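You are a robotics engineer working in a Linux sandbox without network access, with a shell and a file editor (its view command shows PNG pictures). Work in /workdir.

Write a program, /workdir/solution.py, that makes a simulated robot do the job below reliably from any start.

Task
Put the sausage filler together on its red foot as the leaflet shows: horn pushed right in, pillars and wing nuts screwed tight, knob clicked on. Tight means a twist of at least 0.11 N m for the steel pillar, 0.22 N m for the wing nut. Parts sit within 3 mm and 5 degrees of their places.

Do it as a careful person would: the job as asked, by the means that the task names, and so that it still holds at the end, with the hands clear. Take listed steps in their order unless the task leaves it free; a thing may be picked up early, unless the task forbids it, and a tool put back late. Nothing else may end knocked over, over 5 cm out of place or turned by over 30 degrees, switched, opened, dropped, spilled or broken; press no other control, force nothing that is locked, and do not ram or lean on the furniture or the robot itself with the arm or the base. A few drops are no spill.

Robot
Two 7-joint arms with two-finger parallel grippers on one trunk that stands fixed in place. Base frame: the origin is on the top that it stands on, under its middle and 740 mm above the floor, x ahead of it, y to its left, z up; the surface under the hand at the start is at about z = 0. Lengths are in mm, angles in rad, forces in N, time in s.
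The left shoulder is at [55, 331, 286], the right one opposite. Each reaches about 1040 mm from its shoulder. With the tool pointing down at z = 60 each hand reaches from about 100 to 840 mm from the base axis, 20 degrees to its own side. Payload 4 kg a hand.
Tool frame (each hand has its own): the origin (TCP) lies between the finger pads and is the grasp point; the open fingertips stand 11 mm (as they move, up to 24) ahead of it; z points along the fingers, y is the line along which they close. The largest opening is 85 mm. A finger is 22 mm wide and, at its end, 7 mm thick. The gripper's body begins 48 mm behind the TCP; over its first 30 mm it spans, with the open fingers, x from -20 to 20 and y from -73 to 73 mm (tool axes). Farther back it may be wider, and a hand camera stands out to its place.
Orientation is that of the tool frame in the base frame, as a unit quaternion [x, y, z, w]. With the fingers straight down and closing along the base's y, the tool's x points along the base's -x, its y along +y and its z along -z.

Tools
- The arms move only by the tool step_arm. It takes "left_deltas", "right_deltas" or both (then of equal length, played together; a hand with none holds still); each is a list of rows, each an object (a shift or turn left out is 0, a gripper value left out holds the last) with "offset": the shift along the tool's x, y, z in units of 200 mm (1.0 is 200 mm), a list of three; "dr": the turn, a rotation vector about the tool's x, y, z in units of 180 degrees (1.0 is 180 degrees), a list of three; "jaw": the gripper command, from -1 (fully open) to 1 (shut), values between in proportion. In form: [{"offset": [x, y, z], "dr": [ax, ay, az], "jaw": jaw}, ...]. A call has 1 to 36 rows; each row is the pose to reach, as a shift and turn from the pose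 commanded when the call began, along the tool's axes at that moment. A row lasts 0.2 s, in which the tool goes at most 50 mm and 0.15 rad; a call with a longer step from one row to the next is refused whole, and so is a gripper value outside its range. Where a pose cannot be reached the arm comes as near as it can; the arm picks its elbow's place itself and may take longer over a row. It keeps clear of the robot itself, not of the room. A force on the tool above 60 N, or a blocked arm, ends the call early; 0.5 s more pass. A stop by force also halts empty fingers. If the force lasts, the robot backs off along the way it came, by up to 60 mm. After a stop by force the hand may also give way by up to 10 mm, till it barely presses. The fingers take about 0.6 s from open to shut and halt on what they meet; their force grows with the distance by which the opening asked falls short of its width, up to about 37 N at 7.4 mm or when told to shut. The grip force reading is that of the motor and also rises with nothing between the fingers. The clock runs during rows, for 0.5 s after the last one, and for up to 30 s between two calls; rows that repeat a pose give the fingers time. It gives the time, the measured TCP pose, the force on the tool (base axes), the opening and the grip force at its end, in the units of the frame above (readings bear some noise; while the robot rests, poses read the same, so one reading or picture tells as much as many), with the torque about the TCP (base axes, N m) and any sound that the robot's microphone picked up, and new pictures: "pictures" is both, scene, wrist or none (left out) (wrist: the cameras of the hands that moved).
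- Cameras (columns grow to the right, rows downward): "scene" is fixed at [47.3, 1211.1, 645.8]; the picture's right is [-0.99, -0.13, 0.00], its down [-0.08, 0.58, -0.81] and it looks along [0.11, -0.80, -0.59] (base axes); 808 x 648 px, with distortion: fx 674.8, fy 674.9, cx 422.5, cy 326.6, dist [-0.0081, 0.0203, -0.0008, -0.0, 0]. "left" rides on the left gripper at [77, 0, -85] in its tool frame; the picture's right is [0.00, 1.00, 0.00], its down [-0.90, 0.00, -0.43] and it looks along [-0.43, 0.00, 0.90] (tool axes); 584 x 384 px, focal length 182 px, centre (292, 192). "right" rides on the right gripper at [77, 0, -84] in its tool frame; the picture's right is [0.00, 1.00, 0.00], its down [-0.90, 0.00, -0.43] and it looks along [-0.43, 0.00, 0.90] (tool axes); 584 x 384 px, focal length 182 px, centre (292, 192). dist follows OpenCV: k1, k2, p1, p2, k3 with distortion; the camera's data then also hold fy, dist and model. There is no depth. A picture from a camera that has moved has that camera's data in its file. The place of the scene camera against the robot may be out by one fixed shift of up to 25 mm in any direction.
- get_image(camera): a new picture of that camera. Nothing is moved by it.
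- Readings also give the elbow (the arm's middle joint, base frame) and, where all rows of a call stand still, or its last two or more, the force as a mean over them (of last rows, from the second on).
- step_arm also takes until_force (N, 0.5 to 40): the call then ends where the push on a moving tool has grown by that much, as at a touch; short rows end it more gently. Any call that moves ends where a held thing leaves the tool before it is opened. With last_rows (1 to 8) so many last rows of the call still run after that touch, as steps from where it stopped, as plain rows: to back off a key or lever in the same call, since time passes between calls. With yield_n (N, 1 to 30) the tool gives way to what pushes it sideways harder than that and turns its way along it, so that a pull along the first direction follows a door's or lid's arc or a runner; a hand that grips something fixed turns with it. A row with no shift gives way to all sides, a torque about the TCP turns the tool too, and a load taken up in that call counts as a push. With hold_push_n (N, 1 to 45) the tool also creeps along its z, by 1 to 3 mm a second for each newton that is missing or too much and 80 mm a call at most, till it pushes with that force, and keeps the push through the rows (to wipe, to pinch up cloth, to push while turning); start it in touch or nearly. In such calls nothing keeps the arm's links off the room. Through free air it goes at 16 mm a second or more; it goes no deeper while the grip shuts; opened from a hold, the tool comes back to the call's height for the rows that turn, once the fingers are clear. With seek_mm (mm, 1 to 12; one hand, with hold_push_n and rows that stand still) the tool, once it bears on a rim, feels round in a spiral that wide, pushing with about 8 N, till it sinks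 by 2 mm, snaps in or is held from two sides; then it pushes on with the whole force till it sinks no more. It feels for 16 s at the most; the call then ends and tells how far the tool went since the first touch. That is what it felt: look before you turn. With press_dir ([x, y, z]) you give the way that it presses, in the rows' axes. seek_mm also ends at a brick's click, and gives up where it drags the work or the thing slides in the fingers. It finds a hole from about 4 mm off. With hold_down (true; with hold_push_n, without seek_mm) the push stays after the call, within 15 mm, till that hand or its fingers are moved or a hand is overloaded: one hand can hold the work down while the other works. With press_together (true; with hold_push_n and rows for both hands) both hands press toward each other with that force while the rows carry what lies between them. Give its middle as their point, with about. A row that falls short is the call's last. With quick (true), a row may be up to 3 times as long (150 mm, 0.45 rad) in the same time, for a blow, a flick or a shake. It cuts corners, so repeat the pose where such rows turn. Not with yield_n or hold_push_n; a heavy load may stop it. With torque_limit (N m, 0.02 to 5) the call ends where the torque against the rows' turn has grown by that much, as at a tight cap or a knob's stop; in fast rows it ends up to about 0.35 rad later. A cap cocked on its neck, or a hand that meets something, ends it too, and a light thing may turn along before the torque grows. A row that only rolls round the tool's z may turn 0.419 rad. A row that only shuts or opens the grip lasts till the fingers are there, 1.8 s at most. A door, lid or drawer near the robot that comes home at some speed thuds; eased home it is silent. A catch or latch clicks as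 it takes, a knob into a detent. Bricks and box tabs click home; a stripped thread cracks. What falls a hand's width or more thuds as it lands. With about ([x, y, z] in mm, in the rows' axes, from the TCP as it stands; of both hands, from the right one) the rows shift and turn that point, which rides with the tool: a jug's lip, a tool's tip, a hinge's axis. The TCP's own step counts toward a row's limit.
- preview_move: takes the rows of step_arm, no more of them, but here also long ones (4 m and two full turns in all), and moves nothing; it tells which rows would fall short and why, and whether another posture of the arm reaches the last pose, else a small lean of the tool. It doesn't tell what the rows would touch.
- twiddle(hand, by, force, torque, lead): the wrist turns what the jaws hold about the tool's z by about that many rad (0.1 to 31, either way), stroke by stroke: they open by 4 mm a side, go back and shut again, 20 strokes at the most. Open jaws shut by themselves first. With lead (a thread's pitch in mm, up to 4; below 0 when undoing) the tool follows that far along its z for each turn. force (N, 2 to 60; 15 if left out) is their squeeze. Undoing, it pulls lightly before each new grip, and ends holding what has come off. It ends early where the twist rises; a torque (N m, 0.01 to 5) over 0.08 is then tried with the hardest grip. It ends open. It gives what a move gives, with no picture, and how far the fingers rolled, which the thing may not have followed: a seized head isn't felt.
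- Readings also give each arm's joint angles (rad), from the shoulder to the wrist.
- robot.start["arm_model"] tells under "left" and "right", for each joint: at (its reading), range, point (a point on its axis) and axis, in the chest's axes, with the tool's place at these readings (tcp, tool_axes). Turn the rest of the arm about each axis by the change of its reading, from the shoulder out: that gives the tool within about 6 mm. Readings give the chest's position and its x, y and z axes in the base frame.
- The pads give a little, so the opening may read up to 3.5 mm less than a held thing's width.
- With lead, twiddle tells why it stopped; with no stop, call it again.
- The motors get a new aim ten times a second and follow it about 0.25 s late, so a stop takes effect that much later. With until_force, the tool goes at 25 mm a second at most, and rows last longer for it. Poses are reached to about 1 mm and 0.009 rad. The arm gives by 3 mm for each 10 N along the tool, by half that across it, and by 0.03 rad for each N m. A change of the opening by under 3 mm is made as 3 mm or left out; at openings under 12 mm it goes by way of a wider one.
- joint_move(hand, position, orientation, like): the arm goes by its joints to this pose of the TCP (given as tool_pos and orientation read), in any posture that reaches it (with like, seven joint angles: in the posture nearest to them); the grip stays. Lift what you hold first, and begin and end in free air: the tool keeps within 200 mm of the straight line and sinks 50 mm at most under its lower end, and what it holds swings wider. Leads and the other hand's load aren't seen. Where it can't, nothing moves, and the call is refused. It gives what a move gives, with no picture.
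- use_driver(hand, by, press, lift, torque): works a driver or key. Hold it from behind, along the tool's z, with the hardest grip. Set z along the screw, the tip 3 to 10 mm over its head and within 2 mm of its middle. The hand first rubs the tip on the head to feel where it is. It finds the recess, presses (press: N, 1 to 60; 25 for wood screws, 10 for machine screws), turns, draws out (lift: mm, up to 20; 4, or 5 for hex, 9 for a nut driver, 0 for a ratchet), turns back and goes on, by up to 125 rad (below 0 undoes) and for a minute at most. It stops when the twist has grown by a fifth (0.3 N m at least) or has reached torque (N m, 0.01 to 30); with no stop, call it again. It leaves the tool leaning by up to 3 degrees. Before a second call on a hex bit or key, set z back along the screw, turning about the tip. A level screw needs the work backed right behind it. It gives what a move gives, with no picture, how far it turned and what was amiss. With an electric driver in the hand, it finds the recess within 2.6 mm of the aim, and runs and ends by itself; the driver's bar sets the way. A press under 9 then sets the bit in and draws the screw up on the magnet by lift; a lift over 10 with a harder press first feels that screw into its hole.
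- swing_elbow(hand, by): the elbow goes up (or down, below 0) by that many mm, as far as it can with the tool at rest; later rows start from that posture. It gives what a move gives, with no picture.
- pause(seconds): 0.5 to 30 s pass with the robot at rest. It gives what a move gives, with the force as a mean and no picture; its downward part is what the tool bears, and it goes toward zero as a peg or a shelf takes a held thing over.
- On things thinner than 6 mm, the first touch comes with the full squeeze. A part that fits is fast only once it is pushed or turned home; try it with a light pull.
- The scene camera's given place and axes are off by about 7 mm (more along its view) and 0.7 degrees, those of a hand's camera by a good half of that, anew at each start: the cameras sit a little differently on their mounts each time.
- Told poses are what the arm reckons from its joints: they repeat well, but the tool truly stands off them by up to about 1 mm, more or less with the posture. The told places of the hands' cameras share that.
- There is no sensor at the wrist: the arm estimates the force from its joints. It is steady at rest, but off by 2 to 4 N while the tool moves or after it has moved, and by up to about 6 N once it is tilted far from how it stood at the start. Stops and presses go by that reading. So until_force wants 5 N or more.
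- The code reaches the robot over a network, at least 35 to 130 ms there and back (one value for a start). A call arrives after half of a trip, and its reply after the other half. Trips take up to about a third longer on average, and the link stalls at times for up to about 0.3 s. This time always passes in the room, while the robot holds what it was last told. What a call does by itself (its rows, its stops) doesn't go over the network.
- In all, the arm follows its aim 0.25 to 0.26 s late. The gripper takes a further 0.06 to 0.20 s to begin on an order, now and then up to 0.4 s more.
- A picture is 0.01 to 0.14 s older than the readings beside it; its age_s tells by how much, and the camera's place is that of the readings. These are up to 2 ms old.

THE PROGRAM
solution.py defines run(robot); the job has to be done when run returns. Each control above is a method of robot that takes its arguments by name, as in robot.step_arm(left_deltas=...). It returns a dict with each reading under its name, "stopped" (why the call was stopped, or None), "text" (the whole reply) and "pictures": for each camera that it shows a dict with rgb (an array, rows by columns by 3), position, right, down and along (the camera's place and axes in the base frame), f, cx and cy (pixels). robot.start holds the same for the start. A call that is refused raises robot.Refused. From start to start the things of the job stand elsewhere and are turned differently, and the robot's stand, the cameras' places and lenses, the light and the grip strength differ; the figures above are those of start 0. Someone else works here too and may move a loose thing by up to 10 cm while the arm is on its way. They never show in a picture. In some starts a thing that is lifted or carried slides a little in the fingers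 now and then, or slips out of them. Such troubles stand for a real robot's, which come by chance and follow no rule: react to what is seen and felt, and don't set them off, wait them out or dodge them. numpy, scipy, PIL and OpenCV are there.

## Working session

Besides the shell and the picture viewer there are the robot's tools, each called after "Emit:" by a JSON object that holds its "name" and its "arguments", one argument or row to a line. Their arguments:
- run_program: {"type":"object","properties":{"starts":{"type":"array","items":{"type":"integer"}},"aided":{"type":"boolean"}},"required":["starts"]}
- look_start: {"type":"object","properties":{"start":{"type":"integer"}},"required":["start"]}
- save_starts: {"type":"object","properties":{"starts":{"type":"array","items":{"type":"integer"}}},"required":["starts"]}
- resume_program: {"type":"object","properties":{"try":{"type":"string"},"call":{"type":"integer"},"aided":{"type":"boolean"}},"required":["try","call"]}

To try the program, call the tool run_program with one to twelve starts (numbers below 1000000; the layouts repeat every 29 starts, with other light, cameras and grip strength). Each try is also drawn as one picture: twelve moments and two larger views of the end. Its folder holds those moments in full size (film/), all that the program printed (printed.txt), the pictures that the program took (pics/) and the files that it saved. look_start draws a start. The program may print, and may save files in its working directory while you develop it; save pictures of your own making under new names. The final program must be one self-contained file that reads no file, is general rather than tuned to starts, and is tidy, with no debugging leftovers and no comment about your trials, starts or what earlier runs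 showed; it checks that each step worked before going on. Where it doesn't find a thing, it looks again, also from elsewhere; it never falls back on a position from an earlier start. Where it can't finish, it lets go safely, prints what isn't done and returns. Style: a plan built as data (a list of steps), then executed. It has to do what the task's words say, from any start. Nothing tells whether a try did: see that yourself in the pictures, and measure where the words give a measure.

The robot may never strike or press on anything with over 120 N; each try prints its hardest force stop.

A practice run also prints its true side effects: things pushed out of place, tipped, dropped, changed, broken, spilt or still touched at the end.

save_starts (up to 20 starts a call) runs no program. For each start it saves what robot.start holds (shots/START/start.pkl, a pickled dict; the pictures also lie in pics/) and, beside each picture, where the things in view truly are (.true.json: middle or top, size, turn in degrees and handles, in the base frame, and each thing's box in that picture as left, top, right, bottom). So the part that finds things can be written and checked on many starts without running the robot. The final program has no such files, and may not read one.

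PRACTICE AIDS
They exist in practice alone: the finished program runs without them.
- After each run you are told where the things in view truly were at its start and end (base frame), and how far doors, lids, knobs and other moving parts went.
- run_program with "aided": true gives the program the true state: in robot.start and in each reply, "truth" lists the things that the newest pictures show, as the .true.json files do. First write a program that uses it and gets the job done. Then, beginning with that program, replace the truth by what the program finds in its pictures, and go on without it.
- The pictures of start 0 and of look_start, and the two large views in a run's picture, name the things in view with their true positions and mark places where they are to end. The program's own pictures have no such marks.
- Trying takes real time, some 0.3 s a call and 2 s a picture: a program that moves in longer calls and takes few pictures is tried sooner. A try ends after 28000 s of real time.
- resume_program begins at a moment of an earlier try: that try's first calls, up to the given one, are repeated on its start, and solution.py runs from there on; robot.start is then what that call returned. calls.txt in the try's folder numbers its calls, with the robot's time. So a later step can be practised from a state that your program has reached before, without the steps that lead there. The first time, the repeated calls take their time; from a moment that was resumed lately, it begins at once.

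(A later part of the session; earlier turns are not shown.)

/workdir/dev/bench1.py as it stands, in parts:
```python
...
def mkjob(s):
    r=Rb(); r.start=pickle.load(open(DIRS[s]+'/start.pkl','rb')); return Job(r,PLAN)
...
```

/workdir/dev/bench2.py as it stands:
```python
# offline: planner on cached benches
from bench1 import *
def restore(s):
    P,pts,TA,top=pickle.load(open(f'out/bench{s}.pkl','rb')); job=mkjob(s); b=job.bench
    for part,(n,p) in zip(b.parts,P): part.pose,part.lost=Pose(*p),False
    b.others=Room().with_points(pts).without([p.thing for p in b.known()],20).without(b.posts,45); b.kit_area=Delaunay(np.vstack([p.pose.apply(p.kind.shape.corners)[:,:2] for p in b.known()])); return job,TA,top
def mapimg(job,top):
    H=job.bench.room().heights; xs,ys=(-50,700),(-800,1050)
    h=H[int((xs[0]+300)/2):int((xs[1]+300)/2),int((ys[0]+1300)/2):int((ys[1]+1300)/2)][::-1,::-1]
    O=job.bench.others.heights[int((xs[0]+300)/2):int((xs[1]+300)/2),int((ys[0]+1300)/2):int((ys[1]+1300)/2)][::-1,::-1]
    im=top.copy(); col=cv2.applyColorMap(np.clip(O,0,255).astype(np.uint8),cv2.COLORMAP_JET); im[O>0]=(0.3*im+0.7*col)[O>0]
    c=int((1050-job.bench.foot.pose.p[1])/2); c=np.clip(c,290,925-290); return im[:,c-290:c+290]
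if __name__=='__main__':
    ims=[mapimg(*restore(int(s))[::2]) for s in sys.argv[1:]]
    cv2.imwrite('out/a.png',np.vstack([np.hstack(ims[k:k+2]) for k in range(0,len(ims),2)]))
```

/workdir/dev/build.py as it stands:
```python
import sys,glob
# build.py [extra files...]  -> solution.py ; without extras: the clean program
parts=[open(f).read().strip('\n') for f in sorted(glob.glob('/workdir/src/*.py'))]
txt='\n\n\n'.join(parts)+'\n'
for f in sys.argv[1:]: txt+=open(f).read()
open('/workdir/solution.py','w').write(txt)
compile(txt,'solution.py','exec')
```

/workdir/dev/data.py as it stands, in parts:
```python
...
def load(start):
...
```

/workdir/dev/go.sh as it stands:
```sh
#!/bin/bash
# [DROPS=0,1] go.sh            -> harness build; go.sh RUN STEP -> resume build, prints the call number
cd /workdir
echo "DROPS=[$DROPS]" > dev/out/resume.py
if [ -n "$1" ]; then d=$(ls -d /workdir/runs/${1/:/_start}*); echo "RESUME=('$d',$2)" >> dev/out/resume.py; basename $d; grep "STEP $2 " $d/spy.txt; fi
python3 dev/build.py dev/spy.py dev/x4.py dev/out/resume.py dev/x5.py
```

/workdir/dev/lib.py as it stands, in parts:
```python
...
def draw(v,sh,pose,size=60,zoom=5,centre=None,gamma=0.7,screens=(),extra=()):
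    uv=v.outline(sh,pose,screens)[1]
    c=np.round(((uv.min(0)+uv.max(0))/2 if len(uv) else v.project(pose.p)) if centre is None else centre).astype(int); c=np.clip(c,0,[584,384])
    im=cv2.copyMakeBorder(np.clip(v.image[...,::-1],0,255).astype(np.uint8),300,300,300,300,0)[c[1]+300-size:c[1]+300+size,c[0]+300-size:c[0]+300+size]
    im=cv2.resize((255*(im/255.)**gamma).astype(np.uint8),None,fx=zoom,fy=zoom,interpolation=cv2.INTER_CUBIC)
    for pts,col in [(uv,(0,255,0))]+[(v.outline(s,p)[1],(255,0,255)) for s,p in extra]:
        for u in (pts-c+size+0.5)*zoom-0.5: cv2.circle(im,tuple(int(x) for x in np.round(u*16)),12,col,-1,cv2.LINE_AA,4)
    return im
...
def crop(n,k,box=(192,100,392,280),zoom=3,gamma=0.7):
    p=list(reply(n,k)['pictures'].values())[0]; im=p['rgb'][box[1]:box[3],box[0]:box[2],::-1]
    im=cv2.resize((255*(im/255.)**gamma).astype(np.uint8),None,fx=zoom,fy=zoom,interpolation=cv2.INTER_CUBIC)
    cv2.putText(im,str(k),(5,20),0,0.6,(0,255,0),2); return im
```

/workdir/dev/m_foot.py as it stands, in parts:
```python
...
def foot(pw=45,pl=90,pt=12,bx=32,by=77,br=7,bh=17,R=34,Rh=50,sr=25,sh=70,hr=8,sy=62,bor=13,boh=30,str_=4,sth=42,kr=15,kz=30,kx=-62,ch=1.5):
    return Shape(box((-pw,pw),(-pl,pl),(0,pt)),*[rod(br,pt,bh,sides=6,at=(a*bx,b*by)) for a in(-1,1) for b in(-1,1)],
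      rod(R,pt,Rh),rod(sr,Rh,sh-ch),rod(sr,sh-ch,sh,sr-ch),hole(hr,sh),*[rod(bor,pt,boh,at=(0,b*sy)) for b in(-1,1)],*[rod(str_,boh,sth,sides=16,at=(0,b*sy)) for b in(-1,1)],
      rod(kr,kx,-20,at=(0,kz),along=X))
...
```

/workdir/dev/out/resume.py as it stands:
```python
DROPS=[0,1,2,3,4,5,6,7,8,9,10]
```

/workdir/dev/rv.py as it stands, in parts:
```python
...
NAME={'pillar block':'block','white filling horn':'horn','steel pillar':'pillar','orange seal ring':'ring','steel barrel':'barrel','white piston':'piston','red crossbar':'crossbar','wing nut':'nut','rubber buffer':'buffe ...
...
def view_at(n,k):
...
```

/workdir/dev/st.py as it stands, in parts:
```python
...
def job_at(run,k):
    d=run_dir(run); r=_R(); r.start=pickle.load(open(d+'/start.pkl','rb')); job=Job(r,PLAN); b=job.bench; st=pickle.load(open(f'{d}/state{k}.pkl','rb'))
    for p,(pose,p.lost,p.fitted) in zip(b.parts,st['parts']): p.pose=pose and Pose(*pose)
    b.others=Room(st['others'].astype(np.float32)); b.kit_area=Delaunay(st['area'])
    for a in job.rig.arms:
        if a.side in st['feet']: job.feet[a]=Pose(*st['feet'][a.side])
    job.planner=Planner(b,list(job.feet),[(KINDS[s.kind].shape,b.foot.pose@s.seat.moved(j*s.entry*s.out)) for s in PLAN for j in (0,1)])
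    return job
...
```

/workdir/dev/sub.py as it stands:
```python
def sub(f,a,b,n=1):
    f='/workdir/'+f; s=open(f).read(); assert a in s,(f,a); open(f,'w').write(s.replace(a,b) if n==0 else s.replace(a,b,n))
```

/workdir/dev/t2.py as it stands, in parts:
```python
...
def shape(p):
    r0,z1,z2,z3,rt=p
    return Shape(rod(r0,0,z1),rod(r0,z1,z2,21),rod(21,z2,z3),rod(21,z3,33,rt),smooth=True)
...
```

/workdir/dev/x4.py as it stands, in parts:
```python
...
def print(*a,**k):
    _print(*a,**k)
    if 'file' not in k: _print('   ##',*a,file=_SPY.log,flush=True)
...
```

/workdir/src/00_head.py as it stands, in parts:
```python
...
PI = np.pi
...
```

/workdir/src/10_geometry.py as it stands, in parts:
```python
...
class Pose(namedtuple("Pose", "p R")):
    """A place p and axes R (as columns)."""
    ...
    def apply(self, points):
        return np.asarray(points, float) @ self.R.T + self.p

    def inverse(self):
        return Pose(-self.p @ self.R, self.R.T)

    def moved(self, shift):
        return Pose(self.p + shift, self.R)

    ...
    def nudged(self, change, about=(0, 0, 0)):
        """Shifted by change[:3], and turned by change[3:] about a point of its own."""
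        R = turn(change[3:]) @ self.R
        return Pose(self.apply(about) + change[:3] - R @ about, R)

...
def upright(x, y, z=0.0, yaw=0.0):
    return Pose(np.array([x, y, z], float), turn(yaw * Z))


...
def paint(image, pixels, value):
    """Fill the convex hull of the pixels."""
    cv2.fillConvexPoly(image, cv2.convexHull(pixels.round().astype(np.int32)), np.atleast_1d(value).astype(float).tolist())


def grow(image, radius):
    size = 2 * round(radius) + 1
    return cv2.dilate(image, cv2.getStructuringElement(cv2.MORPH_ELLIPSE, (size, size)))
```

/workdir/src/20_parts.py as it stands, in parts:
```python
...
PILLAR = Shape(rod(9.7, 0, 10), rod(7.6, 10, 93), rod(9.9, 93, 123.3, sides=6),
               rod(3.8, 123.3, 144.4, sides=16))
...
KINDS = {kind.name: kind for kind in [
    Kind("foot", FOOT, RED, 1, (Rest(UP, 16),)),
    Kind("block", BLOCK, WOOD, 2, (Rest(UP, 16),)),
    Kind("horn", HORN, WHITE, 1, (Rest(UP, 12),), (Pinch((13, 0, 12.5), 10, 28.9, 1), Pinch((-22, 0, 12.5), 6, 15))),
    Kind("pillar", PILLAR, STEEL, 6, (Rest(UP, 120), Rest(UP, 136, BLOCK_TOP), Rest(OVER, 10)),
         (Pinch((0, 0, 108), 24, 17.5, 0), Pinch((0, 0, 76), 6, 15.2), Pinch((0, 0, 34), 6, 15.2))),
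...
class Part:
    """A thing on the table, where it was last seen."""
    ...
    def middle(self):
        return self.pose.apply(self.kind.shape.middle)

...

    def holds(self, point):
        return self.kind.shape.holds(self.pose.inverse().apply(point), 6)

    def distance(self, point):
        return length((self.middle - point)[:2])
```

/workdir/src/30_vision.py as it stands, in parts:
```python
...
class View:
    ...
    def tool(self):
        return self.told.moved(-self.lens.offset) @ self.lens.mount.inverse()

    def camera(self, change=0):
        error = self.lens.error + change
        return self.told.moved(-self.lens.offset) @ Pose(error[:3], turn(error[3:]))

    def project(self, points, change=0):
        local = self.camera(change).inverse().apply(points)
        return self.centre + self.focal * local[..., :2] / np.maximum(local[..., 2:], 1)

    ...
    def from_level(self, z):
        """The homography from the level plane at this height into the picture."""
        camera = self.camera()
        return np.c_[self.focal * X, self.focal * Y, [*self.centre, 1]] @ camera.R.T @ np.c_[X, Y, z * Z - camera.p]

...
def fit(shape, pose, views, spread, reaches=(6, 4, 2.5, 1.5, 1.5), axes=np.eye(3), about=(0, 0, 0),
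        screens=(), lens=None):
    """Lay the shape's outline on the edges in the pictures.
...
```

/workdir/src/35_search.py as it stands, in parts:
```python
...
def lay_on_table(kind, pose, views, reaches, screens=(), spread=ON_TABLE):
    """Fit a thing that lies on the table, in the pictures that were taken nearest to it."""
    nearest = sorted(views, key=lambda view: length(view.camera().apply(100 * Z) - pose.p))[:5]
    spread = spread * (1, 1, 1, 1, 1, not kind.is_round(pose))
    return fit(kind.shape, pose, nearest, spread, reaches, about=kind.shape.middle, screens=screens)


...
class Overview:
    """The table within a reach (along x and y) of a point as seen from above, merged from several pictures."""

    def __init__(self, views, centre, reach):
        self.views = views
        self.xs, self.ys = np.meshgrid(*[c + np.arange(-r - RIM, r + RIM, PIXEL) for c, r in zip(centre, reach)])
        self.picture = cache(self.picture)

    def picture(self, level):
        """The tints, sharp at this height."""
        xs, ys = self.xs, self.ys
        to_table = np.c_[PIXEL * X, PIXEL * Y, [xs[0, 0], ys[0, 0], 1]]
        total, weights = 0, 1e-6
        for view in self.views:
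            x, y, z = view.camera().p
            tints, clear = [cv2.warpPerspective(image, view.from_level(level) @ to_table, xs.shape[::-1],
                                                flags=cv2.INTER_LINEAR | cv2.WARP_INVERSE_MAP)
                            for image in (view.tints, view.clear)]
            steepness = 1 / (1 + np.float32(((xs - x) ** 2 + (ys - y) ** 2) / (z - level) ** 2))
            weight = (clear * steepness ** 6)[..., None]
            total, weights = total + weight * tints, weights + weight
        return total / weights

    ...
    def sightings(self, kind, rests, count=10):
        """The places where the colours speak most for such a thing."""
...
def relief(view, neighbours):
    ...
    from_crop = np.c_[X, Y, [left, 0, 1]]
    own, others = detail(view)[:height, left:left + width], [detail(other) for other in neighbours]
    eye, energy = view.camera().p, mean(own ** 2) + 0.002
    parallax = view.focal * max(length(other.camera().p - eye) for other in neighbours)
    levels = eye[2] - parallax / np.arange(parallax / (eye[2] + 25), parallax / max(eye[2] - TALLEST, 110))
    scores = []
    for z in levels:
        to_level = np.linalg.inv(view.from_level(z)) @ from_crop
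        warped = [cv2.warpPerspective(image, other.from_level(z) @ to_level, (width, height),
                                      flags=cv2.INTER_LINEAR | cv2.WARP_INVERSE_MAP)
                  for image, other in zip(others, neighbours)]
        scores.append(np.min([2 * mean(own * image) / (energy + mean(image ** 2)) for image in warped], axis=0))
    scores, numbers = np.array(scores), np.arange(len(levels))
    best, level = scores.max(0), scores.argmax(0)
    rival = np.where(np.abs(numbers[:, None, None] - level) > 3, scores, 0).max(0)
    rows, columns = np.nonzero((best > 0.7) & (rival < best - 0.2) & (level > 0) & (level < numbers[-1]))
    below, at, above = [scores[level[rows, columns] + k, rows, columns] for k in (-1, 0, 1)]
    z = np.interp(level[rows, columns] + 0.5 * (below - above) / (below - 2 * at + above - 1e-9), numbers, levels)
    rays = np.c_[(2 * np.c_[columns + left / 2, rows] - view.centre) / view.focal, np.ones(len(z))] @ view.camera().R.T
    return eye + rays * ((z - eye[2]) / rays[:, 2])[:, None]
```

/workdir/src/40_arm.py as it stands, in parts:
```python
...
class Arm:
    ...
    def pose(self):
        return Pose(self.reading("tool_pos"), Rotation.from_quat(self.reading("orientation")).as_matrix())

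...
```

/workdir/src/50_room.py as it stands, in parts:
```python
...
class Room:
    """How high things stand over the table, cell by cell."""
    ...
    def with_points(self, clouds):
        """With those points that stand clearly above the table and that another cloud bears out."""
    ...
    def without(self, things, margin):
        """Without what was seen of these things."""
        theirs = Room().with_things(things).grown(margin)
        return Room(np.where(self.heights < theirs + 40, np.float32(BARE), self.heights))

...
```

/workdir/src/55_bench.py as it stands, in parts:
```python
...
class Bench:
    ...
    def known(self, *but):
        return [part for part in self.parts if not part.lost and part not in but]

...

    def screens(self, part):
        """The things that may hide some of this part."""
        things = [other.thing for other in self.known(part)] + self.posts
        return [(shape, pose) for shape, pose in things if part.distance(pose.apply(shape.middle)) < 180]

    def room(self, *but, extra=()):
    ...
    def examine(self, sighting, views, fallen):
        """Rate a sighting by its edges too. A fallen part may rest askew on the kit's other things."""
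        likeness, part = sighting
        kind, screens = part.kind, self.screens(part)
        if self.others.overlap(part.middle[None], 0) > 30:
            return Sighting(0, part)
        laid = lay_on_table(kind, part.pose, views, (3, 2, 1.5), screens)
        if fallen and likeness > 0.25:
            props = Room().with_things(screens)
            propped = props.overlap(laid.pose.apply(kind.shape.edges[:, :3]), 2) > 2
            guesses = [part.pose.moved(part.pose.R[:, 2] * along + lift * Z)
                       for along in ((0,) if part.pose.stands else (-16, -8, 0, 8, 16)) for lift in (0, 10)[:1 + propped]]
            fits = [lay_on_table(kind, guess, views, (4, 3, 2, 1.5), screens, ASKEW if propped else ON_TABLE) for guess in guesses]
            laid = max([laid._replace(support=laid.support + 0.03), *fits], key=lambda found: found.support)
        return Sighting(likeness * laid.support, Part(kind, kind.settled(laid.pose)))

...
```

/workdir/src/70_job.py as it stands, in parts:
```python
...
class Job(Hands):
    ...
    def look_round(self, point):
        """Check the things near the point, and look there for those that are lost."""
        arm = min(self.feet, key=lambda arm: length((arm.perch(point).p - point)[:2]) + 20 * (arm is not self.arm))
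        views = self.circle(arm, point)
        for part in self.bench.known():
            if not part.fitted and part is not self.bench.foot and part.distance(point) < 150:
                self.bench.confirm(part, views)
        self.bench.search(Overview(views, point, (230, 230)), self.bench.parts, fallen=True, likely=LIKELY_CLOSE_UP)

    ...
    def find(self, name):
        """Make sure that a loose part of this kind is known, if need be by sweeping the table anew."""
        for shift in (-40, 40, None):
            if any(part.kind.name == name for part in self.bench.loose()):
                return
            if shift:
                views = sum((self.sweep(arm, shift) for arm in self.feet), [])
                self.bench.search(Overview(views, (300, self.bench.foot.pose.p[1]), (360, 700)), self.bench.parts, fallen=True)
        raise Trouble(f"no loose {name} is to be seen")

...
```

```bash
cd /workdir/dev && (timeout 560 python3 bench3.py 0 14 > out/b3a.txt 2>&1 &) ; cd /workdir/dev && timeout 560 python3 bench3.py 14 28 > out/b3b.txt 2>&1; sleep 5; cat out/b3a.txt out/b3b.txt
```

```text
0 ['l'] horn/l15 0.9+5.5; SHIFT ring/l30 3.1+1.9 [115. 222.]->[260. 720.]; ring/l 0.7+0.9; barrel/l22 1.9+1.9 t=13
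1 ['l', 'r'] SHIFT buffer/r7 0.4+0.1 [160. 128.]->[370.  32.]; horn/r7 0.4+3.9; pillar/l 0.8+0.0; SHIFT ring/r15 2.4+1.1 [ -1. 122.]->[450. 122.]; ring/l 0.7+0.7; crossbar/l30 2.5+4.8; nut/l 1.3+0.0; SHIFT nut/l15 0.6+0.3 [514. 204.]->[460. 122.] t=47
2 ['l', 'r'] SHIFT buffer/l 0.1+0.0 [ 190. -152.]->[ 430. -111.]; horn/l 0.3+3.3; ring/l7 0.8+1.9; barrel/l30 4.6+3.8; crossbar/r15 0.9+1.3 t=27
3 ['l'] SHIFT horn/l 1.8+0.9 [323. 608.]->[210. 661.]; horn/l22 1.0+6.5; SHIFT ring/l15 2.5+1.1 [217. 245.]->[410. 471.]; ring/l 0.7+1.5; barrel/l30 2.4+4.3; piston/l15 1.4+0.8; crossbar/l15 1.4+2.0; nut/l 1.3+0.0; buffer/l7 0.1+1.3 t=18
4 ['l'] SHIFT piston/l15 1.1+0.3 [222. 431.]->[410. 250.]; horn/l22 1.3+6.5; SHIFT ring/l22 3.2+1.4 [197. 291.]->[350. 640.]; ring/l 0.7+1.5; barrel/l22 2.0+2.1; crossbar/l22 1.7+3.1; nut/l 1.0+0.1; SHIFT nut/l22 0.9+0.6 [288. 681.]->[410. 660.]; buffer/l7 0.1+1.3 t=19
5 ['l', 'r'] SHIFT horn/l 0.9+0.6 [269.  -0.]->[ 210. -100.]; horn/l 0.6+3.5; ring/l7 4.3+1.9; piston/r15 1.5+0.8; crossbar/l7 0.9+1.3; buffer/r7 1.0+1.3 t=17
6 ['l', 'r'] SHIFT barrel/l 0.0+0.0 [182.   3.]->[ 240. -100.]; SHIFT horn/l15 3.3+1.1 [271. 322.]->[ 420. -200.]; horn/r 0.6+3.3; ring/l 0.7+0.7; SHIFT nut/l15 0.6+0.3 [375. 377.]->[ 350. -140.]; SHIFT nut/l30 2.4+1.1 [173. 397.]->[ 310. -140.] t=49
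7 ['l', 'r'] horn/l 1.7+3.3; ring/l 0.8+0.7; SHIFT nut/r15 1.3+0.3 [297. 234.]->[200.  29.] t=35
8 ['l'] SHIFT horn/l7 0.4+0.4 [341. 647.]->[390. 220.]; horn/l22 1.0+6.5; SHIFT ring/l22 2.7+1.4 [186. 217.]->[340. 630.]; ring/l 0.7+1.5; SHIFT crossbar/l30 3.8+2.6 [145. 405.]->[410. 290.]; crossbar/l7 0.3+1.5; nut/l 0.9+0.0; buffer/l 0.0+1.2 t=8
9 ['l', 'r'] SHIFT crossbar/r7 0.7+0.1 [113. 184.]->[200.  60.]; horn/l15 2.9+5.3; ring/l 0.7+0.7; SHIFT nut/l7 2.4+0.1 [252. 498.]->[210. -30.]; SHIFT nut/l45 6.2+2.6 [317. 487.]->[410.   0.] t=37
10 ['l'] SHIFT piston/l22 2.1+0.6 [179. 349.]->[350. 540.]; SHIFT horn/l7 0.9+0.6 [311. 611.]->[220. 690.]; horn/l22 1.0+6.6; pillar/l 1.4+0.6; SHIFT ring/l22 2.5+1.4 [115. 179.]->[230. 660.]; ring/l 0.7+1.5; crossbar/l7 0.1+1.5; SHIFT nut/l15 0.3+0.3 [129. 581.]->[200. 710.]; buffer/l15 1.4+1.9 t=15
11 ['l'] SHIFT crossbar/l30 4.7+2.6 [203. 449.]->[330. 180.]; horn/l22 2.0+6.5; SHIFT ring/l15 2.2+1.1 [166. 167.]->[370. 610.]; ring/l 0.7+1.5; barrel/l15 1.3+0.8; piston/l30 2.3+3.3; crossbar/l7 0.5+1.5; SHIFT nut/l7 1.2+0.1 [348. 674.]->[290. 620.]; buffer/l22 2.3+3.1 t=16
12 ['l', 'r'] SHIFT barrel/r7 0.1+0.1 [125.  58.]->[420. -70.]; horn/l15 2.5+4.2; ring/l 0.7+0.7; crossbar/r22 2.7+3.1; SHIFT nut/r30 1.4+1.1 [263. 396.]->[ 200. -140.] t=37
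13 ['l', 'r'] SHIFT buffer/l 1.0+0.0 [ 225. -129.]->[420. -80.]; SHIFT horn/r7 1.6+0.6 [320. 108.]->[ 410. -180.]; horn/l 0.6+1.3; ring/r 2.2+0.7; nut/r 3.0+0.3 t=29
14 ['l', 'r'] SHIFT horn/r7 1.6+0.6 [392.  -3.]->[400. 131.]; horn/l 0.3+1.3; ring/l 0.7+0.7; crossbar/r 1.2+1.0; SHIFT nut/l7 0.4+0.1 [517. 129.]->[370.  71.]; SHIFT nut/l15 1.4+0.3 [305. 193.]->[370.  71.]; buffer/r7 0.1+1.3; knob/r7 0.7+0.2 t=48
15 ['l', 'r'] horn/l22 2.5+6.6; SHIFT ring/l30 2.1+1.9 [ 176. -432.]->[200. -29.]; ring/l 0.7+0.7; crossbar/l 1.3+1.0; buffer/r7 0.1+1.3 t=25
16 ['l', 'r'] SHIFT piston/l7 0.1+0.1 [ 196. -215.]->[330.  40.]; horn/l7 0.4+3.6; SHIFT crossbar/r30 2.5+1.6 [ 197. -350.]->[ 410. -350.]; SHIFT ring/r22 2.6+1.4 [ 164. -448.]->[220. -30.]; ring/l 0.7+0.7; crossbar/r 0.6+1.1; buffer/r7 1.0+1.3 t=26
17 ['l', 'r'] SHIFT crossbar/r 0.4+1.0 [160. 155.]->[410. -20.]; horn/l15 0.9+5.3; ring/l 0.9+0.7; SHIFT nut/r15 0.5+0.3 [215. 362.]->[230. -40.]; buffer/r7 1.2+1.3 t=27
18 ['l', 'r'] SHIFT horn/r7 0.9+0.6 [334. 199.]->[420. -30.]; horn/l 0.3+3.3; ring/l 1.1+0.7; crossbar/r7 0.1+1.3; nut/l 2.5+0.0; buffer/l15 0.4+1.9 t=20
19 ['l', 'r'] horn/l 0.3+3.5; ring/l 0.7+0.7; barrel/r15 1.5+0.8; crossbar/l 1.3+1.1; buffer/r22 2.6+3.1 t=19
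20 ['l', 'r'] SHIFT crossbar/r7 0.1+0.1 [168. 176.]->[280. -90.]; SHIFT horn/l15 2.6+0.8 [289. 405.]->[420. 190.]; horn/r 0.6+3.3; ring/r 0.7+0.7; barrel/l7 1.5+0.2; SHIFT nut/l22 1.4+0.6 [253. 332.]->[280. -30.]; SHIFT nut/l22 1.9+0.6 [196. 403.]->[280. -80.] t=41
21 ['l', 'r'] SHIFT ring/r7 1.3+0.8 [104.  16.]->[380. 100.]; horn/l7 1.3+3.5; pillar/l 1.2+0.0; ring/l 0.7+0.7; crossbar/r 1.0+1.0; SHIFT nut/r15 0.3+0.3 [192. 329.]->[380. 100.] t=37
22 ['l'] horn/l15 0.9+5.5; ring/l7 1.6+1.9; barrel/l30 2.4+3.6; piston/l7 1.0+0.2; crossbar/l7 0.1+1.3; nut/l 3.0+0.0 t=13
23 ['l', 'r'] SHIFT piston/l 0.0+0.0 [179. -93.]->[400. -60.]; horn/l30 5.8+7.0; ring/l 0.7+0.7; barrel/l15 0.9+0.8 t=20
24 ['l', 'r'] SHIFT barrel/r 0.1+0.0 [188. 168.]->[200.  30.]; SHIFT pillar/l7 0.1+0.1 [342. 317.]->[390. 410.]; horn/l15 2.2+5.3; ring/r 1.8+0.7; crossbar/l15 1.4+1.9; nut/l 1.1+0.0; nut/l 1.3+0.0 t=26
25 ['l', 'r'] horn/l7 1.4+3.5; ring/l 2.1+0.7; crossbar/r7 0.1+1.3; SHIFT nut/r15 0.3+0.6 [241. 334.]->[ 200. -120.]; buffer/l7 0.3+1.3 t=21
26 ['l', 'r'] SHIFT crossbar/r7 0.4+0.4 [169.  99.]->[230.  60.]; horn/l22 3.1+5.8; pillar/l 1.4+0.6; ring/l 0.7+0.7; piston/r7 1.2+0.2; crossbar/r 1.0+1.0; SHIFT nut/l7 1.5+0.1 [231. 481.]->[210. -40.]; SHIFT nut/l15 1.5+0.3 [330. 470.]->[210. -40.] t=37
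27 ['l', 'r'] SHIFT buffer/l 0.0+0.0 [ 200. -187.]->[ 200. -110.]; horn/l7 0.7+3.5; ring/l 1.1+0.7; crossbar/l7 0.1+1.3 t=23
```

```bash
cd /workdir/dev && cat > t4.py <<'EOF'
from rv import *
from st import job_at
def check(run,step,calls,lost,point=None):
    job=job_at(run,step); b=job.bench
    vs=[view_at(run,k)[0] for k in calls]; T=view_at(run,calls[-1])[1]
    for i in lost: b.parts[i].lost=True
    point=vs[0].tool.p if point is None else point
    ov=Overview(vs,point,(230,230)); t0=time.time()
    for kind in {b.parts[i].kind for i in lost}:
        S=sorted([(b.examine(s,vs,True),s.rating) for s in ov.sightings(kind,kind.rests)],key=lambda s:-s[0].rating)
        print(kind.name,[(round(float(s.rating),2),round(float(l),2),s.part.middle.round().tolist(),round(np.degrees(np.arccos(s.part.pose.R[2,2])))) for s,l in S[:5]],round(time.time()-t0))
        print('   truth',[(t['centre'],t['tilt']) for t in T if NAME.get(t['name'])==kind.name])
    return job,vs
import time
if __name__=='__main__':
    job=job_at('44:72',1); print([(i,p.kind.name,p.middle.round()) for i,p in enumerate(job.bench.parts)])
    i=min((3,4),key=lambda i:job.bench.parts[i].distance(np.array([235,31,0])))
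    job,vs=check('44:72',1,[176,178,180,182],[i,5])
    cv2.imwrite('out/a.png',np.vstack([np.hstack([crop('44:72',k,(92,0,492,384),2) for k in ks]) for ks in ([176,178],[180,182])]))
EOF
python3 t4.py
```

```text
[(0, 'foot', array([ 303., -130.,   37.])), (1, 'block', array([205.,  33.,   8.])), (2, 'horn', array([ 222., -130.,   34.])), (3, 'pillar', array([235.,  31.,  88.])), (4, 'pillar', array([175.,  35.,  88.])), (5, 'ring', array([181., -77.,   4.])), (6, 'barrel', array([390., 109.,  45.])), (7, 'piston', array([ 241., -285.,   66.])), (8, 'crossbar', array([ 94., 178.,   7.])), (9, 'nut', array([304., 193.,  10.])), (10, 'nut', array([515., 129.,  10.])), (11, 'buffer', array([ 415., -317.,    7.])), (12, 'knob', array([ 315., -395.,   16.]))]
ring [(0.17, 0.26, [166.0, -108.0, 4.0], 0), (0.06, 0.21, [169.0, 38.0, 4.0], 0), (0.02, 0.22, [83.0, -44.0, 4.0], 0), (0.02, 0.18, [132.0, 42.0, 4.0], 0), (0.01, 0.18, [434.0, -208.0, 4.0], 0)] 1
   truth [([165.0, -108.0, 4.0], 0)]
pillar [(0.37, 0.75, [145.0, -3.0, 10.0], 90), (0.22, 0.46, [175.0, 36.0, 80.0], 0), (0.2, 0.48, [175.0, 36.0, 88.0], 0), (0.13, 0.4, [190.0, -130.0, 28.0], 92), (0.13, 0.46, [427.0, 145.0, 10.0], 90)] 10
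   truth [([174.0, 36.0, 88.0], 0), ([123.0, 0.0, 9.0], 90)]
```

```bash
cd /workdir/dev && mkdir -p out/bak && cp out/bench*.pkl out/bak/ && (timeout 560 python3 bench1.py 0 7 > out/b1a.txt 2>&1 &) ; cd /workdir/dev && timeout 560 python3 bench1.py 14 21 > out/b1b.txt 2>&1; sleep 15; cat out/b1a.txt out/b1b.txt
```

```text
29 0 foot [310.54 470.12] 0.0 bad [] t [ 9.  0. 12.  8.] 16
30 1 foot [198.62  42.11] -0.79 bad [] t [ 8.  0. 13. 16.] 21
31 2 foot [ 310.43 -130.61] 0.0 bad [] t [12.  0. 17. 12.] 18
32 3 foot [311.26 370.58] 0.0 bad [] t [10.  0. 14. 12.] 17
33 4 foot [310.68 369.63] 0.0 bad [] t [10.  0. 16. 10.] 17
34 5 foot [ 309.97 -230.13] -0.0 bad [] t [10.  0. 18. 11.] 17
64 6 foot [310.23  69.64] -0.0 bad [] t [10.  0. 16. 13.] 21
43 14 foot [ 309.47 -129.36] 0.0 bad [('ring', 4.5)] t [10.  0. 13.  9.] 18
44 15 foot [ 310.4  -179.26] 0.0 bad [('horn', 3.4), ('nut', 5.0), ('nut', 3.3)] t [ 8.  0. 13. 10.] 18
45 16 foot [ 309.77 -229.71] -0.0 bad [('nut', 4.2), ('nut', 4.2)] t [10.  0. 18. 14.] 17
46 17 foot [310.65 170.26] -0.0 bad [] t [12.  1. 16. 13.] 21
47 18 foot [310.39 -29.92] -0.0 bad [] t [ 9.  0. 16. 11.] 20
48 19 foot [ 310.17 -229.81] 0.0 bad [('horn', 4.4), ('nut', 6.6)] t [12.  0. 18. 11.] 17
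49 20 foot [310.01 169.75] 0.0 bad [] t [ 9.  0. 16. 11.] 21
```

View /workdir/dev/out/a.png

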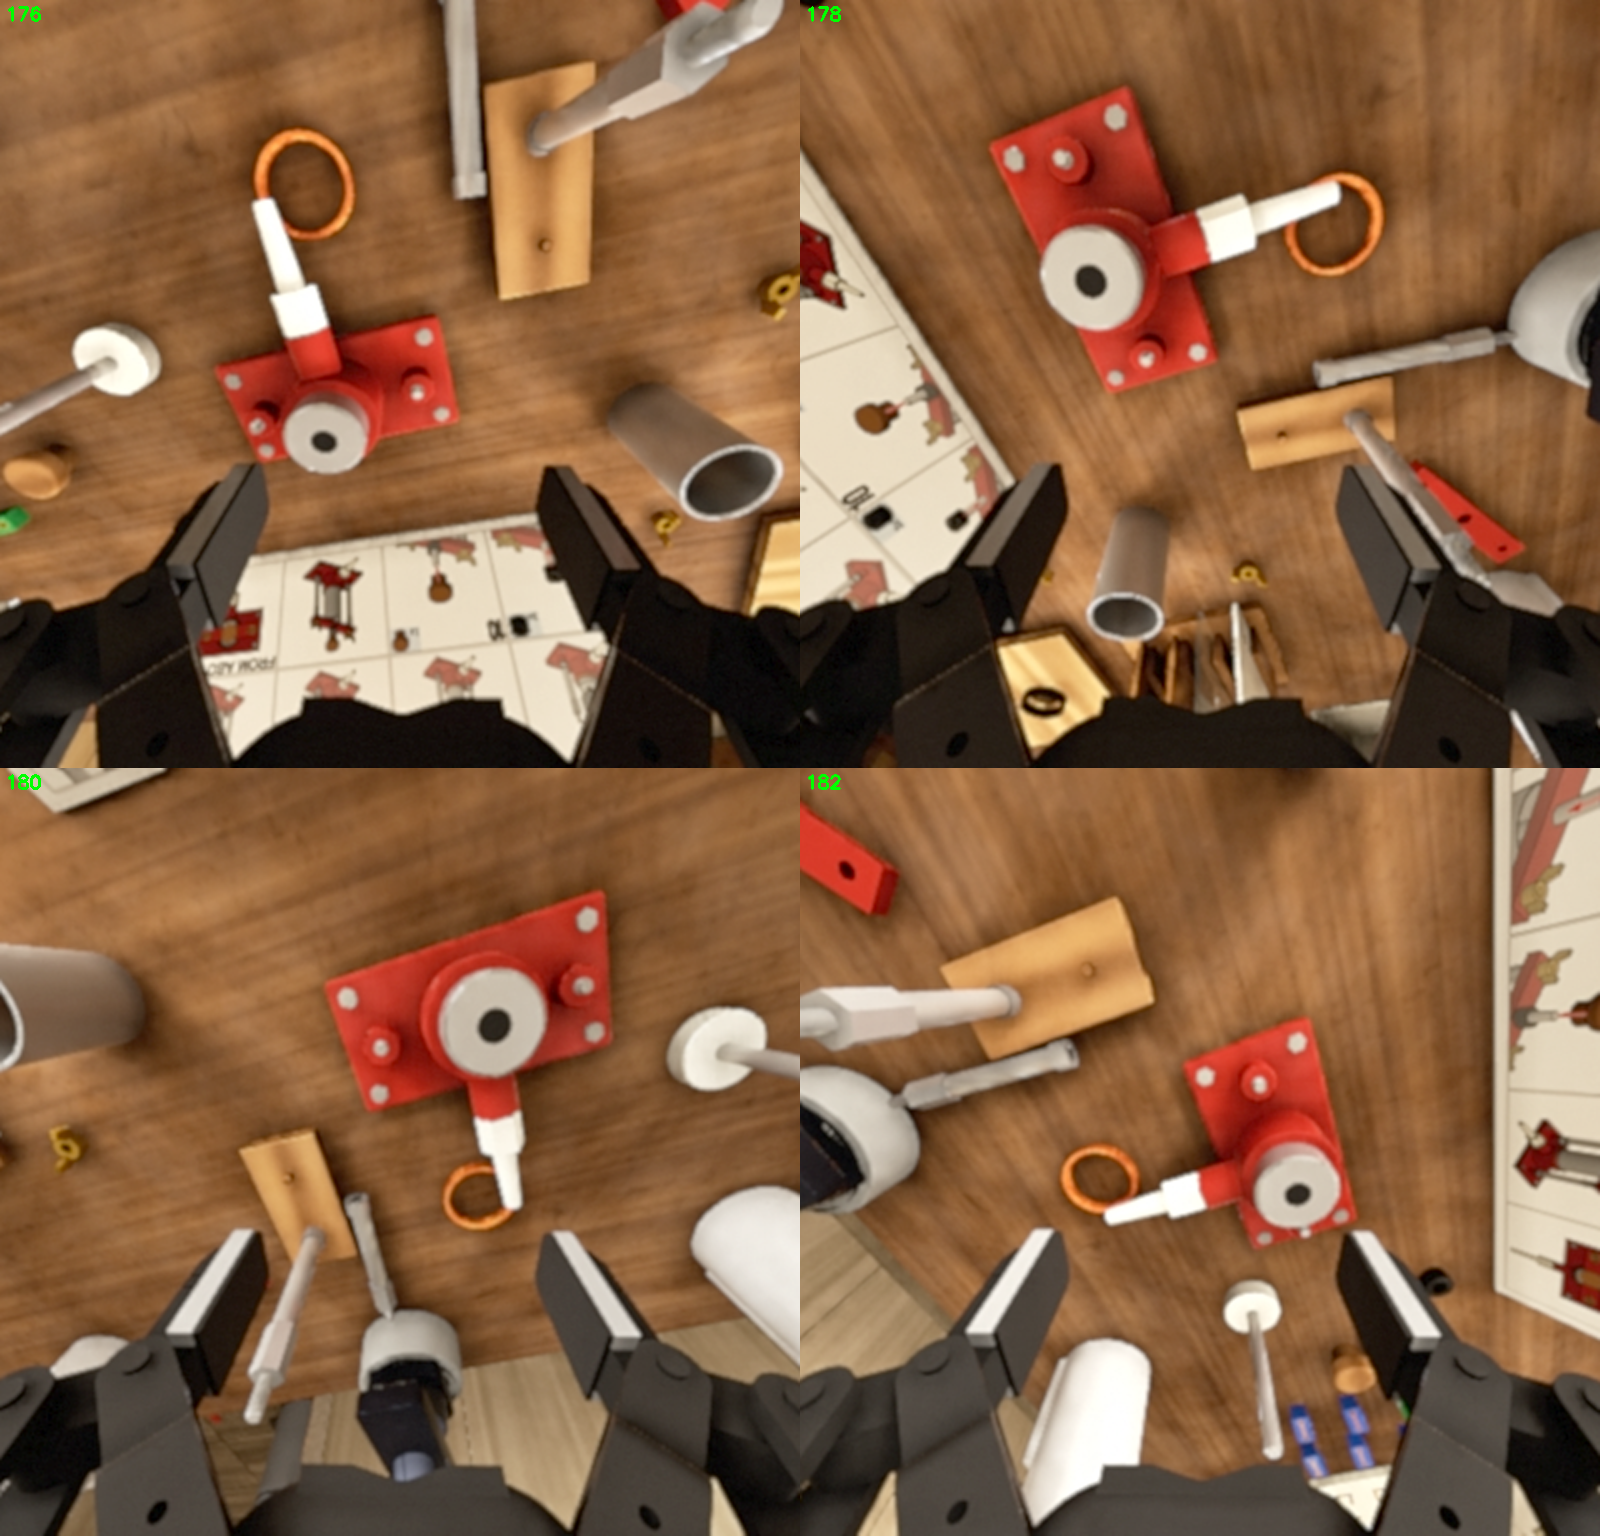

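```bash
cd /workdir/dev && cat > t5.py <<'EOF'
from t4 import *
job=job_at('44:72',1); b=job.bench; vs=[view_at('44:72',k)[0] for k in [176,178,180,182]]
b.parts[3].lost=True; ov=Overview(vs,vs[0].tool.p,(230,230)); kind=KINDS['pillar']
raw=[s for s in ov.sightings(kind,kind.rests[2:])]
for s in raw[:5]:
    e=b.examine(s,vs,True); print(round(s.rating,2),s.part.middle,s.part.pose.R[:,2],'->',round(e.rating,2),e.part.middle,e.part.pose.R[:,1])
p=b.examine(raw[0],vs,True).part.pose
for flip in (0,PI):
  for d in range(-32,33,4):
    m=p.apply(PILLAR.middle); q=Pose(m,np.eye(3))@upright(0,0,0,flip)@p.moved(-m); q=q.moved(d*p.R[:,2])
    f=lay_on_table(kind,q,vs,(4,3,2,1.5),b.screens(Part(kind,q))); print(flip>0,d,f.pose.apply(PILLAR.middle),round(f.support,2))
cv2.imwrite('out/a.png',np.vstack([np.hstack([draw(v,PILLAR,p,80,4) for v in vs[k:k+2]]) for k in (0,2)]))
EOF
python3 t5.py
```

```text
0.75 [145.59  -3.32   9.9 ] [ 0.99 -0.11  0.  ] -> 0.37 [145.4  -2.8   9.9] [0.1  0.99 0.  ]
0.54 [69.59 68.68  9.9 ] [ 0.97 -0.23  0.  ] -> 0.07 [71.06 67.63  9.9 ] [0.22 0.98 0.  ]
0.5 [51.59 72.68  9.9 ] [-0.98  0.18  0.  ] -> 0.06 [51.35 71.75  9.9 ] [-0.18 -0.98  0.  ]
0.46 [427.59 144.68   9.9 ] [-0.38 -0.93  0.  ] -> 0.13 [426.9  145.47   9.9 ] [ 0.93 -0.37  0.  ]
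0.45 [477.59 -51.32   9.9 ] [-0.02 -1.    0.  ] -> 0.13 [479.17 -36.04   9.9 ] [ 1.   -0.08  0.  ]
False -32 [113.86   0.73   9.9 ] 0.34
False -28 [122.1   -0.26   9.9 ] 0.36
False -24 [123.89  -0.44   9.9 ] 0.38
False -20 [124.21  -0.43   9.9 ] 0.39
False -16 [127.86  -0.88   9.9 ] 0.39
False -12 [133.28  -1.43   9.9 ] 0.4
False -8 [136.18  -1.8    9.9 ] 0.4
False -4 [145.3   -2.79   9.9 ] 0.46
False 0 [145.34  -2.8    9.9 ] 0.46
False 4 [145.35  -2.8    9.9 ] 0.46
False 8 [150.45  -3.3    9.9 ] 0.4
False 12 [155.48  -3.78   9.9 ] 0.4
False 16 [163.15  -4.53   9.9 ] 0.42
False 20 [163.28  -4.55   9.9 ] 0.42
False 24 [168.77  -5.06   9.9 ] 0.37
False 28 [175.36  -5.15   9.9 ] 0.38
False 32 [175.41  -4.33   9.9 ] 0.36
True -32 [112.61   0.67   9.9 ] 0.44
True -28 [117.69   0.07   9.9 ] 0.46
True -24 [124.19  -0.64   9.9 ] 0.56
True -20 [124.21  -0.64   9.9 ] 0.56
True -16 [124.23  -0.68   9.9 ] 0.56
True -12 [134.09  -1.71   9.9 ] 0.47
True -8 [134.08  -1.71   9.9 ] 0.47
True -4 [137.3   -2.02   9.9 ] 0.4
True 0 [143.58  -2.61   9.9 ] 0.37
True 4 [146.03  -2.85   9.9 ] 0.35
True 8 [151.75  -3.4    9.9 ] 0.33
True 12 [155.83  -3.59   9.9 ] 0.31
True 16 [161.22  -3.98   9.9 ] 0.3
True 20 [166.09  -4.43   9.9 ] 0.31
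True 24 [168.83  -4.7    9.9 ] 0.3
True 28 [173.02  -5.03   9.9 ] 0.29
True 32 [177.09  -5.31   9.9 ] 0.29
```

View /workdir/dev/out/a.png

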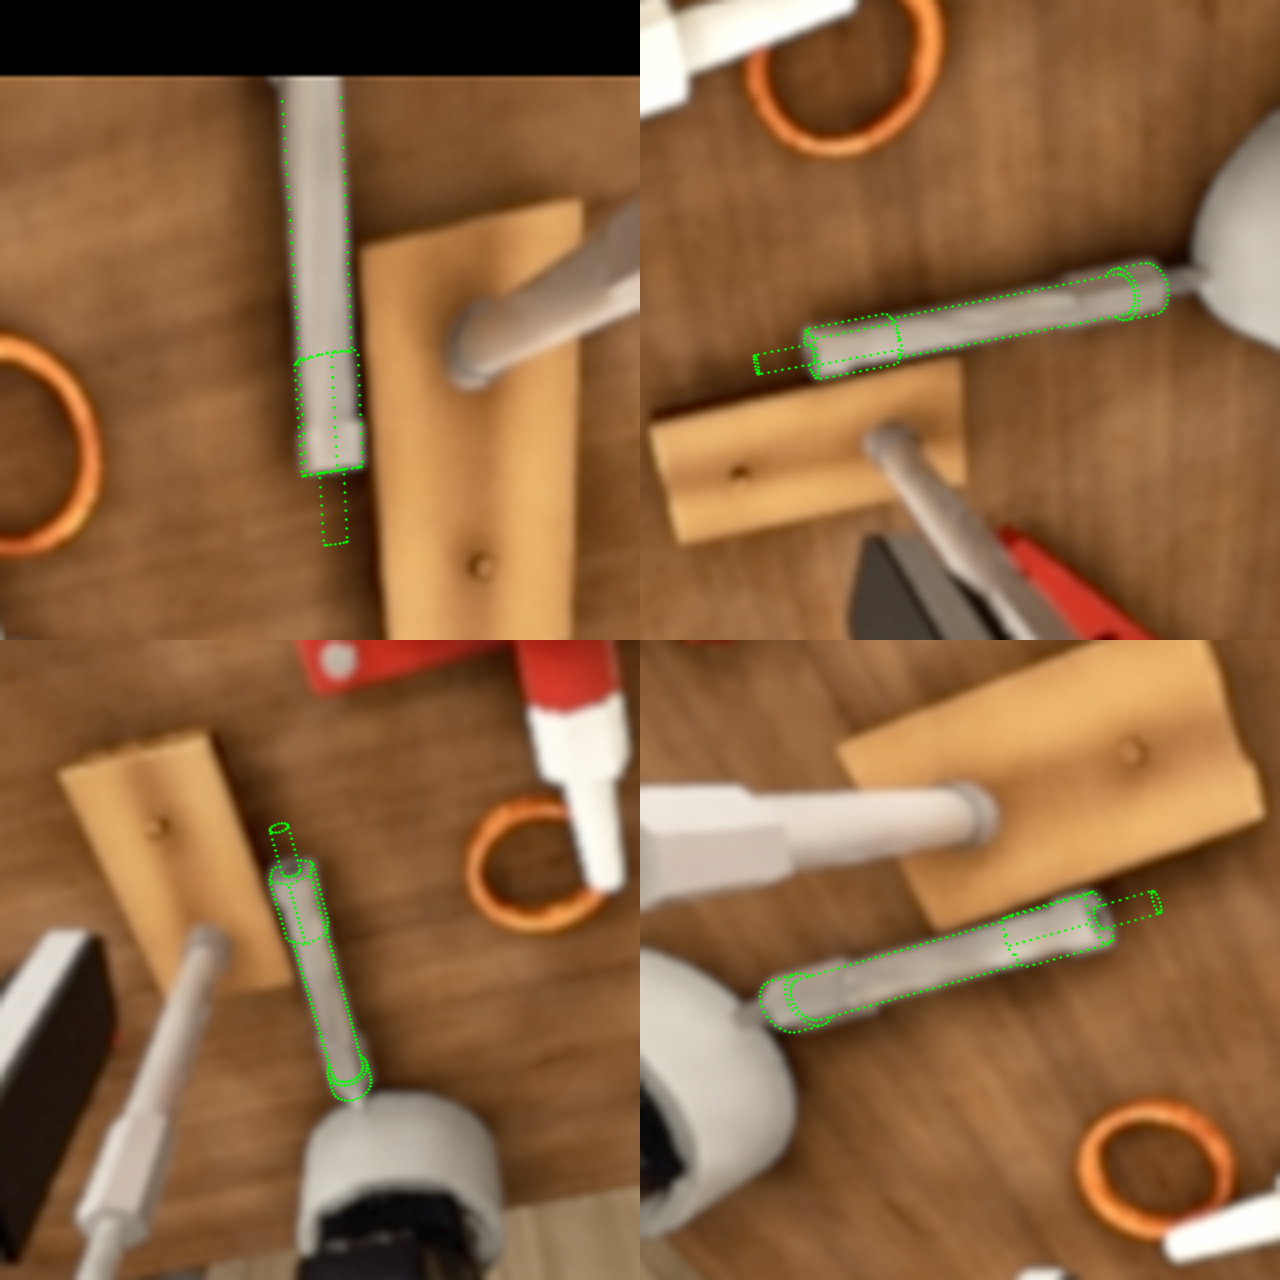

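```bash
cd /workdir/dev && cat > p.py <<'EOF'
from sub import sub
sub('src/35_search.py','''    def __init__(self, views, centre, reach):
        self.views = views
''','''    def __init__(self, views, centre, reach, screens=()):
        self.views = views
        self.pieces = [pose.apply(solid.corners) for shape, pose in screens for solid in shape.solids]
''')
sub('src/35_search.py','''        """The tints, sharp at this height."""
''','''        """The tints, sharp at this height; where the screens hide that from all sides, the table's tint."""
''')
sub('src/35_search.py','''        total, weights = 0, 1e-6
        for view in self.views:
            x, y, z = view.camera().p
            tints, clear = [cv2.warpPerspective(image, view.from_level(level) @ to_table, xs.shape[::-1],
                                                flags=cv2.INTER_LINEAR | cv2.WARP_INVERSE_MAP)
                            for image in (view.tints, view.clear)]
''','''        table = np.median([view.tints[20:200:9, 200:380:9] for view in self.views], axis=(0, 1, 2))
        total, weights = 1e-6 * table, 1e-6
        for view in self.views:
            (x, y, z), clear = view.camera().p, view.clear.copy()
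            for corners in self.pieces:
                if corners[:, 2].max() > level + 10 and view.camera().inverse().apply(corners)[:, 2].min() > 10:
                    paint(clear, view.project(corners), 0)
            tints, clear = [warp(image, view.from_level(level) @ to_table, xs.shape[::-1]) for image in (view.tints, clear)]
''')
sub('src/35_search.py','''        warped = [cv2.warpPerspective(image, other.from_level(z) @ to_level, (width, height),
                                      flags=cv2.INTER_LINEAR | cv2.WARP_INVERSE_MAP)
                  for image, other in zip(others, neighbours)]
''','''        warped = [warp(image, other.from_level(z) @ to_level, (width, height)) for image, other in zip(others, neighbours)]
''')
sub('src/10_geometry.py','''def grow(image, radius):''','''def warp(image, homography, size):
    return cv2.warpPerspective(image, homography, size, flags=cv2.INTER_LINEAR | cv2.WARP_INVERSE_MAP)


def grow(image, radius):''')
sub('src/55_bench.py','''            guesses = [part.pose.moved(part.pose.R[:, 2] * along + lift * Z)
                       for along in ((0,) if part.pose.stands else (-16, -8, 0, 8, 16)) for lift in (0, 10)[:1 + propped]]
''','''            guesses = [pose.moved(lift * Z) for pose in part.lookalikes() for lift in (0, 10)[:1 + propped]]
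''')
sub('src/20_parts.py','''    def holds(self, point):
        return self.kind''','''    def lookalikes(self):
        """Poses that look much like this one from above: of a lying part, slid along and turned end for end."""
        if self.pose.stands:
            return [self.pose]
        ends = [self.pose.nudged(np.r_[0, 0, 0, yaw * Z], self.kind.shape.middle) for yaw in (0, PI)]
        return [pose.moved(along * pose.R[:, 2] * (1, 1, 0)) for pose in ends for along in range(-24, 25, 8)]

    def holds(self, point):
        return self.kind''')
sub('src/55_bench.py','''    def screens(self, part):
        """The things that may hide some of this part."""
        things = [other.thing for other in self.known(part)] + self.posts
        return [(shape, pose) for shape, pose in things if part.distance(pose.apply(shape.middle)) < 180]
''','''    def things(self, *but):
        return [part.thing for part in self.known(*but)] + self.posts

    def screens(self, part):
        """The things that may hide some of this part."""
        return [(shape, pose) for shape, pose in self.things(part) if part.distance(pose.apply(shape.middle)) < 180]
''')
sub('src/70_job.py','''Overview(views, point, (230, 230))''','''Overview(views, point, (230, 230), self.bench.things())''')
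sub('src/70_job.py','''Overview(views, (300, self.bench.foot.pose.p[1]), (360, 700))''','''Overview(views, (300, self.bench.foot.pose.p[1]), (360, 700), self.bench.things())''')
sub('dev/t4.py','Overview(vs,point,(230,230))','Overview(vs,point,(230,230),b.things())')
EOF
python3 p.py && sed -i 's/^    cv2.imwrite.*$//' t4.py && python3 t4.py
```

```text
[(0, 'foot', array([ 303., -130.,   37.])), (1, 'block', array([205.,  33.,   8.])), (2, 'horn', array([ 222., -130.,   34.])), (3, 'pillar', array([235.,  31.,  88.])), (4, 'pillar', array([175.,  35.,  88.])), (5, 'ring', array([181., -77.,   4.])), (6, 'barrel', array([390., 109.,  45.])), (7, 'piston', array([ 241., -285.,   66.])), (8, 'crossbar', array([ 94., 178.,   7.])), (9, 'nut', array([304., 193.,  10.])), (10, 'nut', array([515., 129.,  10.])), (11, 'buffer', array([ 415., -317.,    7.])), (12, 'knob', array([ 315., -395.,   16.]))]
ring [(0.22, 0.34, [166.0, -108.0, 4.0], 0), (0.07, 0.21, [170.0, 38.0, 4.0], 0), (0.02, 0.17, [168.0, -53.0, 4.0], 0), (0.02, 0.21, [431.0, -277.0, 4.0], 0), (0.01, 0.18, [434.0, -208.0, 4.0], 0)] 0
   truth [([165.0, -108.0, 4.0], 0)]
pillar [(0.49, 0.77, [124.0, -1.0, 10.0], 91), (0.48, 0.75, [124.0, -1.0, 10.0], 91), (0.21, 0.49, [175.0, 36.0, 88.0], 0), (0.18, 0.57, [483.0, 28.0, 10.0], 90), (0.16, 0.42, [213.0, 58.0, 14.0], 95)] 17
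   truth [([174.0, 36.0, 88.0], 0), ([123.0, 0.0, 9.0], 90)]
```

```bash
cd /workdir/dev && cat > t3.py <<'EOF'
from bench1 import *
rows={}
for s in STARTS[int(sys.argv[1]):int(sys.argv[2])]:
    V,T=load(s); vs=V['left']+V['right']; T=[t for t in T if t['name'] in NAME]
    job=mkjob(s); b=job.bench
    P,pts,TA,top=pickle.load(open(f'out/bench{s}.pkl','rb'))
    for part,(n,p) in zip(b.parts,P): part.pose,part.lost=Pose(*p),False
    b.others=Room().with_points(pts).without([p.thing for p in b.known()],20).without(b.posts,45)
    for side in V:
        for t in T:
            if NAME[t['name']] in ('crossbar','piston','ring'):
                k=KINDS[NAME[t['name']]]; p=upright(*t['centre'][:2],0,np.radians(t['yaw'])); n=[v for v in V[side] if abs(v.camera().p[1]-p.p[1])<200]
                if len(n)>3: fit(k.shape,p,n,np.array([.3,.3,0,0,0,.01]),(3,3,2,1.5),lens=n[0].lens)
    out=[]
    for kind in {p.kind:0 for p in b.parts[2:]}:
        same=[p for p in b.parts if p.kind is kind]
        for p in same: p.lost=True
        ov=Overview(vs,(300,b.foot.pose.p[1]),(360,700),b.things())
        S=[(r.rating,r.rating and e.rating/r.rating,e.part) for r in ov.sightings(kind,kind.rests,5) for e in [b.examine(r,vs,False)]]
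        for p in same: p.lost=False
        S.sort(key=lambda x:-x[0]*x[1])
        good=[(l,u) for l,u,x in S if min(p.distance(x.middle) for p in same)<5 and x.pose.R[2,2]>.8][:1]
        bad=[(l,u,*x.middle[:2],x.pose.R[2,2]) for l,u,x in S if not any(o.holds(x.middle) or x.holds(o.middle) for o in b.parts)][:3]
        rows[s,kind.name]=good,bad
    pickle.dump(rows,open(f'out/t3_{sys.argv[1]}.pkl','wb')); print(s,flush=True)
EOF
nohup nice python3 t3.py 0 28 > out/t3.txt 2>&1 &
cd /workdir && dev/go.sh
```

```text
(no output)
```

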